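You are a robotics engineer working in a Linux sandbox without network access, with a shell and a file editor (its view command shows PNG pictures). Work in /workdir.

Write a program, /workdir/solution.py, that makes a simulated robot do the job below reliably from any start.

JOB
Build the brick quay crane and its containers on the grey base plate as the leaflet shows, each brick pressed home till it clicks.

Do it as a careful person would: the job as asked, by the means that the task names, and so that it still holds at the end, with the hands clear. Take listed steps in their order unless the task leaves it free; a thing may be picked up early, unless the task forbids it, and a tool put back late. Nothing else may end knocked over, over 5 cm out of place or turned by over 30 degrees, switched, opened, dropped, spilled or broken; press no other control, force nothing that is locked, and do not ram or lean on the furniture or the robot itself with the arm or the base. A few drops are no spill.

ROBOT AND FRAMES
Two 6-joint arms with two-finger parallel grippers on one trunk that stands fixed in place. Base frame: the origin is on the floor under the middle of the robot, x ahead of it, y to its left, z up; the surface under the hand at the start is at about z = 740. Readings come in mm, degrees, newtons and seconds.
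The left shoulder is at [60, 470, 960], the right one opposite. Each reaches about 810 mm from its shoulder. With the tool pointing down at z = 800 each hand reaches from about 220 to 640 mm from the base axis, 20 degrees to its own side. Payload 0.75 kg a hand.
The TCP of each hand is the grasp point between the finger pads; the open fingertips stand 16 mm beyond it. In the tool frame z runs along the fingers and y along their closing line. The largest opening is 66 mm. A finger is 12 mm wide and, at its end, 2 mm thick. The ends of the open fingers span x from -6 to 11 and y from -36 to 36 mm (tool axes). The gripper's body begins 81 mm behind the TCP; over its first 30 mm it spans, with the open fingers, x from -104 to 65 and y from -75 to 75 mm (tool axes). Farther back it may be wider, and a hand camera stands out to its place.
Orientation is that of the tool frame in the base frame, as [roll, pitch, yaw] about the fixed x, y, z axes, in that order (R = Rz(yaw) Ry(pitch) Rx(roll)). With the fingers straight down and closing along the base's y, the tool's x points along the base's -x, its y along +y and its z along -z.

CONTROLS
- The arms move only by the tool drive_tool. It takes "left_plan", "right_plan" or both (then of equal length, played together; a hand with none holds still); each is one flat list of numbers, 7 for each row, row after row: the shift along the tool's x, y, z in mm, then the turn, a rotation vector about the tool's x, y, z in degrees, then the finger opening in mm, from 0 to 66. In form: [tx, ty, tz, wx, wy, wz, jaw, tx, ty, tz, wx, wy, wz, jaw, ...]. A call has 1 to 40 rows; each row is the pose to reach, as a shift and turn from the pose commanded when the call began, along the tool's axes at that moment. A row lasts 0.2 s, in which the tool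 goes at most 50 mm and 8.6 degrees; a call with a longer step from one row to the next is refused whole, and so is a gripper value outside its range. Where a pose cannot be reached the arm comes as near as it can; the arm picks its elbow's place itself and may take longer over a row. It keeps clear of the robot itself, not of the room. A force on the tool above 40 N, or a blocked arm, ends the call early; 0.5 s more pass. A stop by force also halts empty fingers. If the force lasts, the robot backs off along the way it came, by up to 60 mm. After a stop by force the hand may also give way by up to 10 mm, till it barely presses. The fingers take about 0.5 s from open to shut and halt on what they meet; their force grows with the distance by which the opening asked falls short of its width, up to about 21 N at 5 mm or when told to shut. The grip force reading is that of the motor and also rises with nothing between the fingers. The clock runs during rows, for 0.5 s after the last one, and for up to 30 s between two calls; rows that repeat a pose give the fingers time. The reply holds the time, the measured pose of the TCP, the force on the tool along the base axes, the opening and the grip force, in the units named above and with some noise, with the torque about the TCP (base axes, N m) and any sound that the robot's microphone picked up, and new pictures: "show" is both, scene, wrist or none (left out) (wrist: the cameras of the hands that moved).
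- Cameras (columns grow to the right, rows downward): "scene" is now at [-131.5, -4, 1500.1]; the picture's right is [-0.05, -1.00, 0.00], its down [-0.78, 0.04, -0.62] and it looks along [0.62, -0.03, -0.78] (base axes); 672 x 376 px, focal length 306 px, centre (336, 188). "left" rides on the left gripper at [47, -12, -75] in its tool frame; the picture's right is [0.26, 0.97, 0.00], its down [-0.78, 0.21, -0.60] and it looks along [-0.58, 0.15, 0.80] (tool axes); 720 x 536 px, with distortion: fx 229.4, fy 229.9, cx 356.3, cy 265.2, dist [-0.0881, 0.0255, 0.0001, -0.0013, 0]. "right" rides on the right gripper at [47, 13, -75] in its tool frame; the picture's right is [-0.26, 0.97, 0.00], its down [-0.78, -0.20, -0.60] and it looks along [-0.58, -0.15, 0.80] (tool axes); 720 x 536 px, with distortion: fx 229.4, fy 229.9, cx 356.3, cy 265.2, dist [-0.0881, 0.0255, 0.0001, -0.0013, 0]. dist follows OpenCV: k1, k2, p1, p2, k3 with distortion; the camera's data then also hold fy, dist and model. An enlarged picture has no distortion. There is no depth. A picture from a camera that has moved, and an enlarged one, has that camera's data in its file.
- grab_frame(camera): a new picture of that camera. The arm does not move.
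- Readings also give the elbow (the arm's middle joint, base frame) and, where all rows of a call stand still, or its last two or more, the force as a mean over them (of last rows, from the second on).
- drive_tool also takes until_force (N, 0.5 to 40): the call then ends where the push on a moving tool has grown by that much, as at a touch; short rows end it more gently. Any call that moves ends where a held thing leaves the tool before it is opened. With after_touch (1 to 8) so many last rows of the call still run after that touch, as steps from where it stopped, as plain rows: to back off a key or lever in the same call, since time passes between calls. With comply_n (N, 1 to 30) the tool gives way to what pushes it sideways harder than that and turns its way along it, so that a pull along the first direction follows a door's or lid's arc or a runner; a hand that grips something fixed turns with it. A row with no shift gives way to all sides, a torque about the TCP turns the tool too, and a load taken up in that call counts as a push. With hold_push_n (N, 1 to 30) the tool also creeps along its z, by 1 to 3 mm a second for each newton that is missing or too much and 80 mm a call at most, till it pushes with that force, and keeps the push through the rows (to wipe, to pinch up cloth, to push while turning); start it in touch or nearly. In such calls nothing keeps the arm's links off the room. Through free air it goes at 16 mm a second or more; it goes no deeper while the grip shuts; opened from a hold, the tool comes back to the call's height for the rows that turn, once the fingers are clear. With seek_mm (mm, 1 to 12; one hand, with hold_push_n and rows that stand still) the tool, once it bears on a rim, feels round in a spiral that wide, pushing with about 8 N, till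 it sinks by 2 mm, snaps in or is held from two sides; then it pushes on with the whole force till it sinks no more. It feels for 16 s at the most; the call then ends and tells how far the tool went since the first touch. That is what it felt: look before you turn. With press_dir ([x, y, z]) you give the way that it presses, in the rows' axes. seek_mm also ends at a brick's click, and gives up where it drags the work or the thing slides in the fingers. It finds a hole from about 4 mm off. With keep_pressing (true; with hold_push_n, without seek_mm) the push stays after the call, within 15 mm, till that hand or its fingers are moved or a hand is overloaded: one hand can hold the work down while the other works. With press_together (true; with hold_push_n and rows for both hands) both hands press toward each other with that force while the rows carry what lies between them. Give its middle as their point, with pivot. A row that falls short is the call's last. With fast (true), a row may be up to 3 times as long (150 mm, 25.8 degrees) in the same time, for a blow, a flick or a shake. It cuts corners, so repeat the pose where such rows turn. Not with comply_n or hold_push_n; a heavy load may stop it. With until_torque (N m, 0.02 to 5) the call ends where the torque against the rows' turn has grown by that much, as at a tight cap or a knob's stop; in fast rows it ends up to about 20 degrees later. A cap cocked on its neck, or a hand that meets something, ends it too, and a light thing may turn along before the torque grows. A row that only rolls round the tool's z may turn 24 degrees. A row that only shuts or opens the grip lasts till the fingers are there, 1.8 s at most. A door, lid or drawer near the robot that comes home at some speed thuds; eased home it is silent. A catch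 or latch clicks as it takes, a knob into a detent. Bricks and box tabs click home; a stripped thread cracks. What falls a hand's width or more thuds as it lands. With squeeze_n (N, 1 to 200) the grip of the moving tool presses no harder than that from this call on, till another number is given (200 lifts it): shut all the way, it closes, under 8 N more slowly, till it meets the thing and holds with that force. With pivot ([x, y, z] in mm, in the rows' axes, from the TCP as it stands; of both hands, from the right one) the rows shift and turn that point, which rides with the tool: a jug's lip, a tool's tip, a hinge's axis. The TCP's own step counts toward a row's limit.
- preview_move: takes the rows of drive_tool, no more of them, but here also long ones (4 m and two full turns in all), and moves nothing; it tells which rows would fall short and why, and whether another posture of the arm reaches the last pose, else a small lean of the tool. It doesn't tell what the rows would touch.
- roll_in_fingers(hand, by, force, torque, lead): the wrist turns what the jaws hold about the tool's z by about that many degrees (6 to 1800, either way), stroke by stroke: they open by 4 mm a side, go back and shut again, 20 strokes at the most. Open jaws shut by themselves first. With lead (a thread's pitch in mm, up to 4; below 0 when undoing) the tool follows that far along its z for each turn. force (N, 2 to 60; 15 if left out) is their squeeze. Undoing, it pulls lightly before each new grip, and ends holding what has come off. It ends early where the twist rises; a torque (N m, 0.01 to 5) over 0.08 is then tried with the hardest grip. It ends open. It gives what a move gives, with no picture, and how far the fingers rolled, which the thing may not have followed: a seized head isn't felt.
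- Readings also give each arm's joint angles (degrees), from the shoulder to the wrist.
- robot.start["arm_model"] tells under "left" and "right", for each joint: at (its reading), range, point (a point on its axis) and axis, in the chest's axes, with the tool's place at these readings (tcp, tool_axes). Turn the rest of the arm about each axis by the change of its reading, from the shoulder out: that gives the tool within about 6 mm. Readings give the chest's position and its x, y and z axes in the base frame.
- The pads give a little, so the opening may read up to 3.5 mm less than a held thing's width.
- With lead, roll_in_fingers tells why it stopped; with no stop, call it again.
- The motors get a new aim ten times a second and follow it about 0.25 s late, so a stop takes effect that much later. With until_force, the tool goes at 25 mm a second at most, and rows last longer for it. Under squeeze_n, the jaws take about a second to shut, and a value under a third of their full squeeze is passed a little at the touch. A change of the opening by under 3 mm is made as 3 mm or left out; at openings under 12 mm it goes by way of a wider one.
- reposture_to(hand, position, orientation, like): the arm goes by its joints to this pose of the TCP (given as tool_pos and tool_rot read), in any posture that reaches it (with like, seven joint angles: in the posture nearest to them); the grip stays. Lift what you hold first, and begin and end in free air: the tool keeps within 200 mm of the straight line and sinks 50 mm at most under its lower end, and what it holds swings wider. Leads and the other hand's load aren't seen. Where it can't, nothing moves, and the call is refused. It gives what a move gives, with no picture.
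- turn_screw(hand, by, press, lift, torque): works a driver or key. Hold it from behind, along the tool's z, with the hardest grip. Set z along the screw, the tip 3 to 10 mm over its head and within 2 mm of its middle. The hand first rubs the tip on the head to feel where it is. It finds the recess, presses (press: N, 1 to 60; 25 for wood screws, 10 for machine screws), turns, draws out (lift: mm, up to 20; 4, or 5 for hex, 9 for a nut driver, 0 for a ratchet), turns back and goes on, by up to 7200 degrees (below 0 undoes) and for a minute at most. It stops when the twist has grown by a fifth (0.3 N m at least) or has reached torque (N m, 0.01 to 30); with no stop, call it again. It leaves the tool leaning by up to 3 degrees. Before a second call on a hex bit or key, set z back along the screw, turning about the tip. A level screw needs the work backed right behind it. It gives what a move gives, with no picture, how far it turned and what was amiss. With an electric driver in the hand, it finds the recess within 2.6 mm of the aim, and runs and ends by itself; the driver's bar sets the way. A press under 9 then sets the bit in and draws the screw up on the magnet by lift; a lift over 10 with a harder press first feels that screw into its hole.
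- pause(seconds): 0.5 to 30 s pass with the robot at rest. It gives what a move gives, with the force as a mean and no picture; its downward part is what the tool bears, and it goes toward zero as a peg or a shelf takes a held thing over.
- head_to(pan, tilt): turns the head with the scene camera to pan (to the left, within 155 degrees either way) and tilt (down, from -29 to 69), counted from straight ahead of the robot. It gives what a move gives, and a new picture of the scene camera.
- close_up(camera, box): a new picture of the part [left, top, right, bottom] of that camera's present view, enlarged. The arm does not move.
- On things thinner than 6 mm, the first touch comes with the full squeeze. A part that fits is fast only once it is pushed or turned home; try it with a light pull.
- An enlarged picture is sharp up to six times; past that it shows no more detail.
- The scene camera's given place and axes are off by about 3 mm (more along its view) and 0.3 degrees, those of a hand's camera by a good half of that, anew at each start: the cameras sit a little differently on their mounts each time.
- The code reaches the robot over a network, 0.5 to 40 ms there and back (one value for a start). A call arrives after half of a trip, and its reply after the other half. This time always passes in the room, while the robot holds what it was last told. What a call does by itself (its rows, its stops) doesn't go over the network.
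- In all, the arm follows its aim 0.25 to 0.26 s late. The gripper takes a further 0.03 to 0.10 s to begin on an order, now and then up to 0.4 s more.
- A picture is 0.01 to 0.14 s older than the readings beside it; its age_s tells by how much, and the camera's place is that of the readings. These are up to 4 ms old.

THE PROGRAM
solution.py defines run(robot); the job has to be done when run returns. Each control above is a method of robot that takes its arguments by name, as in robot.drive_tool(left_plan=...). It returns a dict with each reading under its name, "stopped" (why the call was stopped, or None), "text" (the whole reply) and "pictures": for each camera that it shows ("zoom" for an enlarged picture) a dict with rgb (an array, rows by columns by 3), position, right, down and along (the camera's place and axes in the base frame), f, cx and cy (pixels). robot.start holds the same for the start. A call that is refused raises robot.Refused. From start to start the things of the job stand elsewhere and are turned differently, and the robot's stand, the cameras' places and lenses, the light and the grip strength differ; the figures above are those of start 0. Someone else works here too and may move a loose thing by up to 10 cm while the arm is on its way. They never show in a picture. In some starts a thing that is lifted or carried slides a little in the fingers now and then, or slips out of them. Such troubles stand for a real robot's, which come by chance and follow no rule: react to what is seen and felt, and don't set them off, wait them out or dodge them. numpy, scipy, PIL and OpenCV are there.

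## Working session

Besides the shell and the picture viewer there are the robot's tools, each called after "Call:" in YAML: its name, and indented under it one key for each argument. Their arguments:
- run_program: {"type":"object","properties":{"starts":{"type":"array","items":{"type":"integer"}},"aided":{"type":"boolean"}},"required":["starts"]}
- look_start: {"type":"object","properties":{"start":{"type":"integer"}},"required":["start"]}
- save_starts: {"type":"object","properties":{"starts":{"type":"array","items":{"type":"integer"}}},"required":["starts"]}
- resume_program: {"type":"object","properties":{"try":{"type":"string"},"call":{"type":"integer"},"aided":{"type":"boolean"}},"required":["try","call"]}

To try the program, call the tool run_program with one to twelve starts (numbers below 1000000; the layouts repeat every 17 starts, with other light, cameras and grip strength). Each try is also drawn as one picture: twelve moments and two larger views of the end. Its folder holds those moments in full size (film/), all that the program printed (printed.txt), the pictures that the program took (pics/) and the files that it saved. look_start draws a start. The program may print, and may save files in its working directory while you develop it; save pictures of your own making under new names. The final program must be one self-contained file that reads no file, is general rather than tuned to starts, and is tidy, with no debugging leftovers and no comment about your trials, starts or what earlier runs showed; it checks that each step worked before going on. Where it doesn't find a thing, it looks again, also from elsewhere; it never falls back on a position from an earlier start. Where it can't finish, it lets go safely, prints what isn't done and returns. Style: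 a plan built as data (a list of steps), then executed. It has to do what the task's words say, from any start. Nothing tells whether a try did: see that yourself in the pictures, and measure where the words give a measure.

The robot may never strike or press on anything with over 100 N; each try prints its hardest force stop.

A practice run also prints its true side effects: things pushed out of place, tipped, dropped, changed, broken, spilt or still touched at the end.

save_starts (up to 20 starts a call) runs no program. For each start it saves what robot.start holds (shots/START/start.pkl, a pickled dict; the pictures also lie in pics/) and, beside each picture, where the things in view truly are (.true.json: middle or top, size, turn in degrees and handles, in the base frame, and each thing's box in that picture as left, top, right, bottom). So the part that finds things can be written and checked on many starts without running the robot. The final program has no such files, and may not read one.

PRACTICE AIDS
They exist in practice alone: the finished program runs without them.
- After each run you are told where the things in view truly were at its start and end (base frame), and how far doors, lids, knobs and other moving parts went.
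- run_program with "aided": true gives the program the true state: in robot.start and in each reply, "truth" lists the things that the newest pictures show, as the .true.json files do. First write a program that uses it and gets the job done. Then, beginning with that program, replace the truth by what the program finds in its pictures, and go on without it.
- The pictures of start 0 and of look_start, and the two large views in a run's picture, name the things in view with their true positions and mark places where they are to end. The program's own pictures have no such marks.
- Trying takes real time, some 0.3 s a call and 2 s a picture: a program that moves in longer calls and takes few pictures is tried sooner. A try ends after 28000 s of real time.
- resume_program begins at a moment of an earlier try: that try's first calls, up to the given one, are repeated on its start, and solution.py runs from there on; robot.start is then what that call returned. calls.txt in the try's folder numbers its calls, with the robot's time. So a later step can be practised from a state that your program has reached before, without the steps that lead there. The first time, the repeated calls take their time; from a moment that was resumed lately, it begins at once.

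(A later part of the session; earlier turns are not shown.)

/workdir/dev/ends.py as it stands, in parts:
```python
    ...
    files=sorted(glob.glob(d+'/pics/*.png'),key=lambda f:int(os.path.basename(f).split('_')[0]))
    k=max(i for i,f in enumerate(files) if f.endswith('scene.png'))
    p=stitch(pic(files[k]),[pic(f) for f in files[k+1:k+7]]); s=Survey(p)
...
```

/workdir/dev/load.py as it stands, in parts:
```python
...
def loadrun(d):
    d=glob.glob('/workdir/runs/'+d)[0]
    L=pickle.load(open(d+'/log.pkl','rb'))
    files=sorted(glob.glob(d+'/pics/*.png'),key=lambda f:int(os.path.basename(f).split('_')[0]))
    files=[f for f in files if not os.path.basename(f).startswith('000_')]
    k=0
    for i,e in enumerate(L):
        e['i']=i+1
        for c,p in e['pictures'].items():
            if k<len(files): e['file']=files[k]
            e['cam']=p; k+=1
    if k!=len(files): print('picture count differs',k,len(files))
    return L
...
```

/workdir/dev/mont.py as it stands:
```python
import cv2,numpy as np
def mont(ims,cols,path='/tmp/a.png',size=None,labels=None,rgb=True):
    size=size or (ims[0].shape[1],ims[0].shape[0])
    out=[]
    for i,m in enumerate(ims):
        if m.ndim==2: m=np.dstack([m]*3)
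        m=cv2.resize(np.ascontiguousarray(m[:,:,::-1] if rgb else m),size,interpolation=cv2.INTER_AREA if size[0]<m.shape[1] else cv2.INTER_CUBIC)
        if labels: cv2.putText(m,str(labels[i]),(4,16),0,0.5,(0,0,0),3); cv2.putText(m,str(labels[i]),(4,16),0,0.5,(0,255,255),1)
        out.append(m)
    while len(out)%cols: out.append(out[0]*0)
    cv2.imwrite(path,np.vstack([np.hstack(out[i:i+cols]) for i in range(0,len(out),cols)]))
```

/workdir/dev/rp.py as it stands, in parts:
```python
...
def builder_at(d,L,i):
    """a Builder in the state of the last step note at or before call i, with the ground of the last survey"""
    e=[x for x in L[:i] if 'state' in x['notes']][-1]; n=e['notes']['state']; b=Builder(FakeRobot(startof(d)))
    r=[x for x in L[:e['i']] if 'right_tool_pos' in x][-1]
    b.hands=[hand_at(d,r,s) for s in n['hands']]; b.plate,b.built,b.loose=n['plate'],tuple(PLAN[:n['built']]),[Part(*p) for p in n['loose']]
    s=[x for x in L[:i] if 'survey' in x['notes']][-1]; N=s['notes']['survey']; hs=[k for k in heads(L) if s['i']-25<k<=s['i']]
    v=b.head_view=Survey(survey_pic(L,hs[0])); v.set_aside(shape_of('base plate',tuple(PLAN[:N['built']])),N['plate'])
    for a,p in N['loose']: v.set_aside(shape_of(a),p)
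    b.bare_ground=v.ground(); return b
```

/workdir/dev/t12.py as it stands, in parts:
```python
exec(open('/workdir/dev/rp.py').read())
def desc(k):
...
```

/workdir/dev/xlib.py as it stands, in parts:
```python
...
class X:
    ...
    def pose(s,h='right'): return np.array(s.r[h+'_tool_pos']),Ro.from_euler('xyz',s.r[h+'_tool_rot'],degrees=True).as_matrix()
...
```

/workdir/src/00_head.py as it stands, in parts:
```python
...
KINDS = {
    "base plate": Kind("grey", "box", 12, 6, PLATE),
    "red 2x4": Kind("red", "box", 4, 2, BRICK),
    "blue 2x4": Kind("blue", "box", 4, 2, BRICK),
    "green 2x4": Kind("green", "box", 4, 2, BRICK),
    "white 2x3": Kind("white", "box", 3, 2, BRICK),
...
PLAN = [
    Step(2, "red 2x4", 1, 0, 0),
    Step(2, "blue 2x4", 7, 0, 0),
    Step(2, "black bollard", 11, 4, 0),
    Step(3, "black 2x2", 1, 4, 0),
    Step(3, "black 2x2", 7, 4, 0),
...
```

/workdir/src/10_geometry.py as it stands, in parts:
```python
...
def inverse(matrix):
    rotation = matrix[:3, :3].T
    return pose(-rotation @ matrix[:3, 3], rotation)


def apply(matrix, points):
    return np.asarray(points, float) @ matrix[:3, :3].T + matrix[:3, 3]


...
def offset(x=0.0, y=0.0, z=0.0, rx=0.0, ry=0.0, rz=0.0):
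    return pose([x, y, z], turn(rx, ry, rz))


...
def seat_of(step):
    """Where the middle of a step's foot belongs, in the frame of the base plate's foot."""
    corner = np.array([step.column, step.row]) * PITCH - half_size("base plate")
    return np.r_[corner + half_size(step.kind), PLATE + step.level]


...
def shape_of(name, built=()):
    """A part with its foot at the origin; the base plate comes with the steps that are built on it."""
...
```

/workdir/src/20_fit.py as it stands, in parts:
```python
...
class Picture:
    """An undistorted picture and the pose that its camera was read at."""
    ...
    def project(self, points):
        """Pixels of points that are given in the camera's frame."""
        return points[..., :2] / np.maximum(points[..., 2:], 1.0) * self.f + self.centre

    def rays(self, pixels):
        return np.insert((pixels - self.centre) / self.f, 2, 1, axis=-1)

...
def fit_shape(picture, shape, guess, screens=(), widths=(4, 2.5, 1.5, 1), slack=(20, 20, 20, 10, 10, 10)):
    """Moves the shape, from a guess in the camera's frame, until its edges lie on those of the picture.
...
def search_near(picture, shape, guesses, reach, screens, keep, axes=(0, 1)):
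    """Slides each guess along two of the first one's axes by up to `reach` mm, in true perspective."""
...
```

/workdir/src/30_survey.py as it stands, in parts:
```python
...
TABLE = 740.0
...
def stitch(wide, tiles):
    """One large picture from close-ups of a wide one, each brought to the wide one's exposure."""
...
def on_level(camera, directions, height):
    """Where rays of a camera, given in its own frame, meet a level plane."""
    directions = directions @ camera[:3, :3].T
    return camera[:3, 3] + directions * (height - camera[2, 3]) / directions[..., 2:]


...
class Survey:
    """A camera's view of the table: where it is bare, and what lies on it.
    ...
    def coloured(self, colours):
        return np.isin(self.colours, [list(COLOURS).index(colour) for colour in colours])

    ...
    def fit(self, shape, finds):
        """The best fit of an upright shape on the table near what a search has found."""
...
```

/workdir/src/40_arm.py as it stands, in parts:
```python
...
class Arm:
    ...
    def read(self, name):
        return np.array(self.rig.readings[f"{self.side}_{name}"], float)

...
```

```bash
cd /workdir && python - <<'E'
import cv2,glob,os,numpy as np
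fs=sorted(glob.glob('runs/030_start138/pics/*.png'),key=lambda f:int(os.path.basename(f).split('_')[0]))
sel=[f for f in fs if 175<=int(os.path.basename(f).split('_')[0])<=275]
ims=[]
for f in sel:
    im=cv2.imread(f); h,w=im.shape[:2]; s=min(260/w,195/h); t=np.zeros((195,260,3),np.uint8); r=cv2.resize(im,None,fx=s,fy=s,interpolation=cv2.INTER_AREA); t[:r.shape[0],:r.shape[1]]=r[:195,:260]
    cv2.putText(t,os.path.basename(f)[:3],(4,20),0,0.7,(0,0,255),2); ims.append(t)
n=7
while len(ims)%n: ims.append(ims[0]*0)
cv2.imwrite('/tmp/a.png',np.vstack([np.hstack(ims[i:i+n]) for i in range(0,len(ims),n)]))
print(len(sel))
E
```

```text
33
```

View /tmp/a.png

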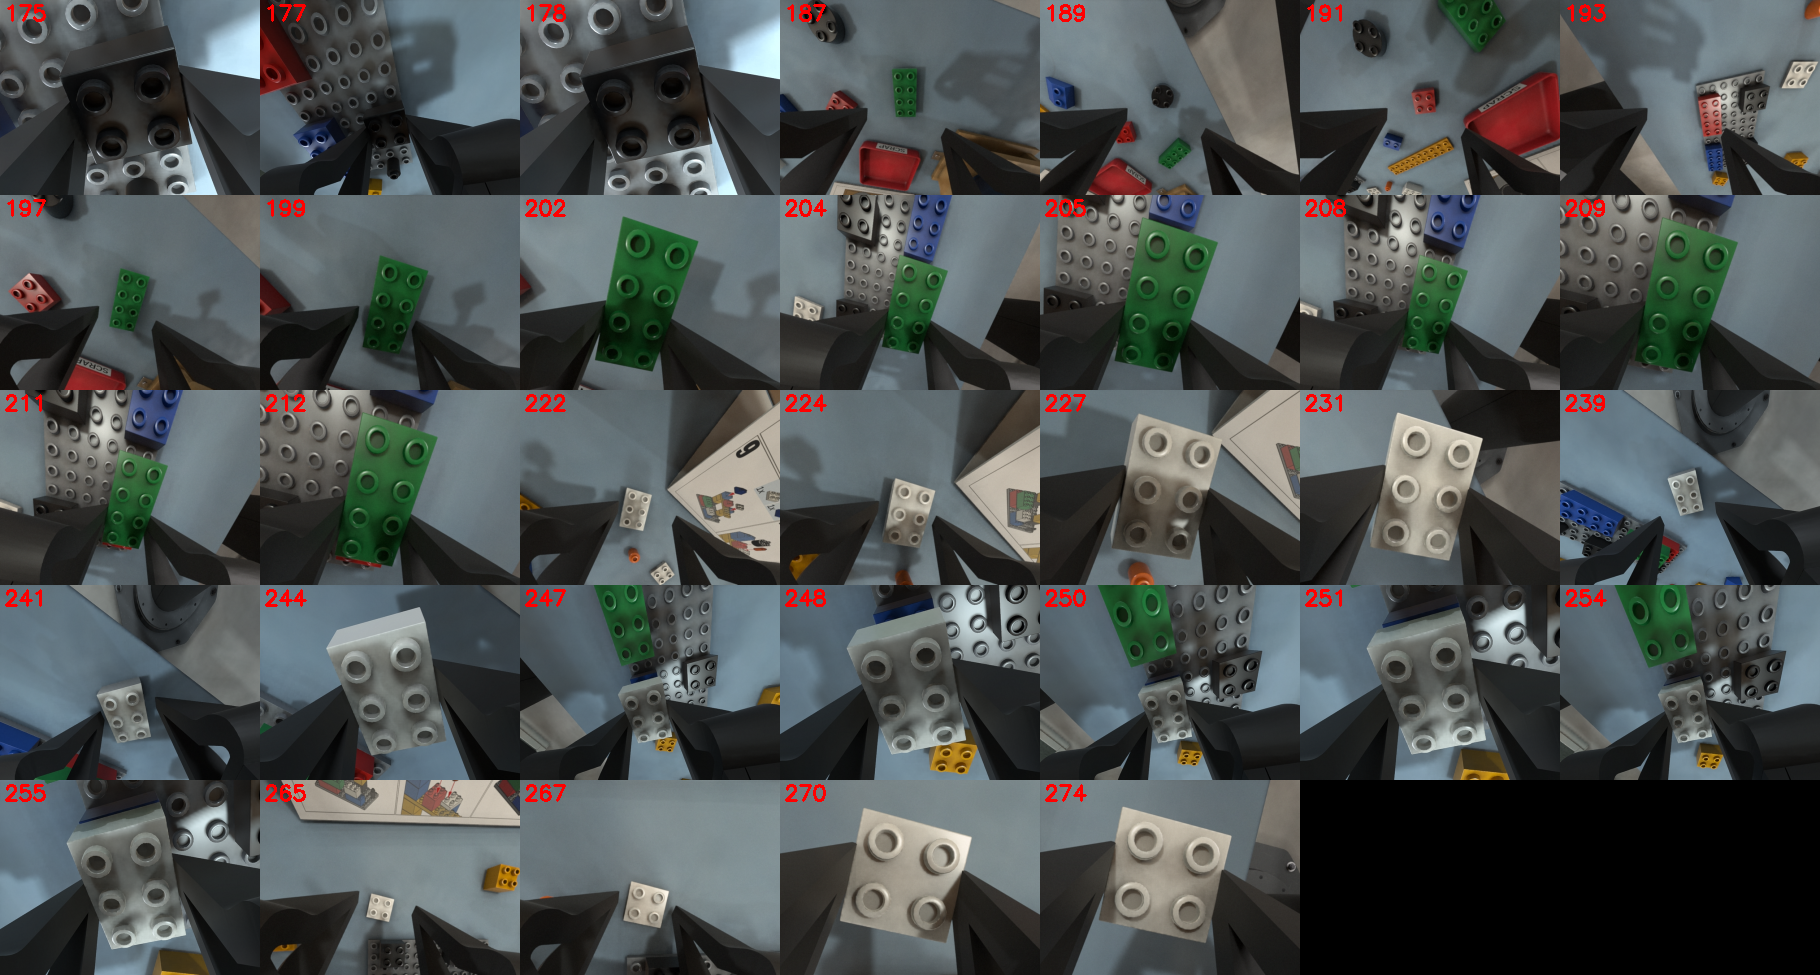

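```bash
cd /workdir && cat > dev/heights.py <<'E'
# height of each top part over its seat, from the last head survey of each run
exec(open('/workdir/dev/rp.py').read())
def pic(f): return Picture(dict(json.load(open(f[:-4]+'.json')),rgb=cv2.imread(f)[:,:,::-1]))
TOP=[2,5,6,15,16,17,18]
print(' '*14,*[PLAN[k].kind.split()[-1].rjust(12) for k in TOP])
crops=[]
for a in sys.argv[1:]:
  for d in sorted(glob.glob('/workdir/runs/'+a)):
    files=sorted(glob.glob(d+'/pics/*.png'),key=lambda f:int(os.path.basename(f).split('_')[0]))
    k=max(i for i,f in enumerate(files) if f.endswith('scene.png'))
    p=stitch(pic(files[k]),[pic(f) for f in files[k+1:k+7]]); s=Survey(p)
    shape=shape_of('base plate',tuple(PLAN))
    near=lambda c:cv2.GaussianBlur(np.float32(s.coloured([c])&s.top),(0,0),40)
    w=near('green')*near('yellow')*near('red')*near('blue'); y,x=np.unravel_index(w.argmax(),w.shape)
    c=on_level(p.pose,p.rays(np.array([x,y],float)),TABLE+30)
    guesses=[inverse(p.pose)@offset(c[0],c[1],TABLE,rz=yaw) for yaw in range(0,360,2)]
    f=s.fit(shape,search_near(p,shape,guesses,70,(),6))
    f=fit_shape(p,shape,inverse(p.pose)@f.pose,(),(1.5,1,1),(5,5,5,1,1,2))
    row=[]
    for k in TOP:
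        st=PLAN[k]; rest=shape_of('base plate',tuple(o for o in PLAN if o is not st)); seat=f.pose@pose(seat_of(st))
        g=max((fit_shape(p,shape_of(st.kind),seat@offset(z=z),[(rest,f.pose)],(2,1.2,1),(.03,.03,3,.05,.05,3 if KINDS[st.kind].form=='round' else .05)) for z in (0,1.5,3)),key=lambda g:g.score)
        row.append('%+5.1f (%.2f)'%((inverse(seat)@g.pose)[2,3],g.score))
    print(d.split('_')[-1],'%.2f '%f.score,*[r.rjust(12) for r in row],flush=True)
    m=p.project(apply(f.pose,(0,0,40)))
    im=cv2.resize(cv2.getRectSubPix(p.rgb,(400,360),tuple(map(float,m.round()))),(900,810),interpolation=cv2.INTER_CUBIC); cv2.putText(im,d.split('/')[-1],(5,28),0,0.9,(255,0,0),2)
    cv2.imwrite('/tmp/end_%s.png'%d.split('start')[-1],im[...,::-1])
E
python dev/heights.py '030*' && python -c "
import cv2,numpy as np
cv2.imwrite('/tmp/a.png',np.hstack([cv2.imread('/tmp/end_%d.png'%n) for n in (138,143)]))"
```

```text
                    bollard          2x4          2x3         roof        slope         drum         lamp
start135 0.72   +0.0 (0.69)  -0.1 (0.85)  +0.1 (0.79)  -0.2 (0.78)  -0.2 (0.88)  -0.3 (0.70)  -0.2 (0.70)
start136 0.72   -0.2 (0.73)  -0.0 (0.83)  +0.1 (0.83)  -0.0 (0.79)  -0.4 (0.79)  -0.5 (0.76)  -0.3 (0.73)
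start137 0.69   -0.1 (0.64)  -0.0 (0.76)  +0.2 (0.78)  -0.2 (0.73)  -0.5 (0.83)  -0.4 (0.67)  -0.6 (0.72)
start138 0.72   -0.2 (0.74)  +0.0 (0.86)  +0.3 (0.85)  -0.2 (0.77)  -0.5 (0.79)  -0.6 (0.75)  -0.6 (0.72)
start139 0.71   +0.0 (0.62)  -0.0 (0.83)  +0.2 (0.71)  -0.1 (0.73)  -0.5 (0.84)  -0.2 (0.75)  -0.8 (0.68)
start140 0.74   -0.4 (0.71)  +0.0 (0.83)  +0.4 (0.83)  +0.0 (0.72)  -0.4 (0.77)  -0.4 (0.68)  -0.6 (0.74)
start141 0.71   -0.0 (0.70)  +0.4 (0.77)  +0.3 (0.74)  -0.2 (0.80)  -0.7 (0.81)  -0.9 (0.68)  -0.5 (0.74)
start142 0.72   -0.1 (0.74)  +0.3 (0.77)  -0.1 (0.77)  +0.1 (0.78)  -0.5 (0.86)  -0.4 (0.72)  -0.2 (0.75)
start143 0.76   -0.3 (0.69)  +0.1 (0.77)  +0.1 (0.82)  +0.1 (0.81)  -0.1 (0.77)  +0.2 (0.71)  -0.3 (0.71)
start144 0.74   +0.1 (0.71)  -0.1 (0.82)  +0.1 (0.85)  +0.1 (0.78)  -0.3 (0.80)  -0.4 (0.77)  -0.5 (0.73)
```

View /tmp/a.png

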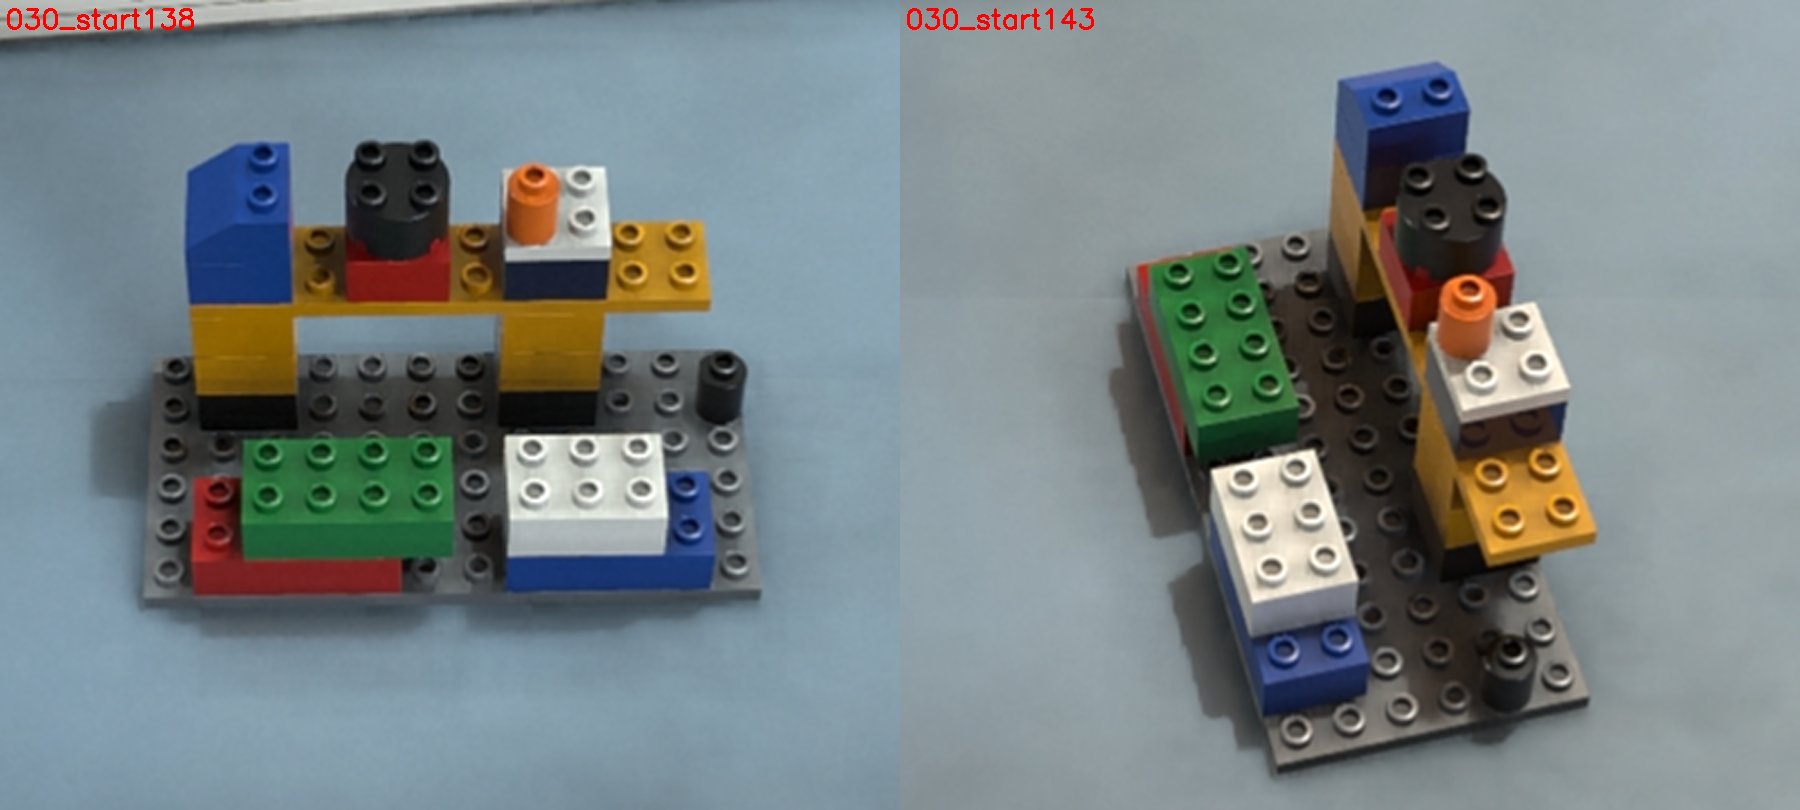

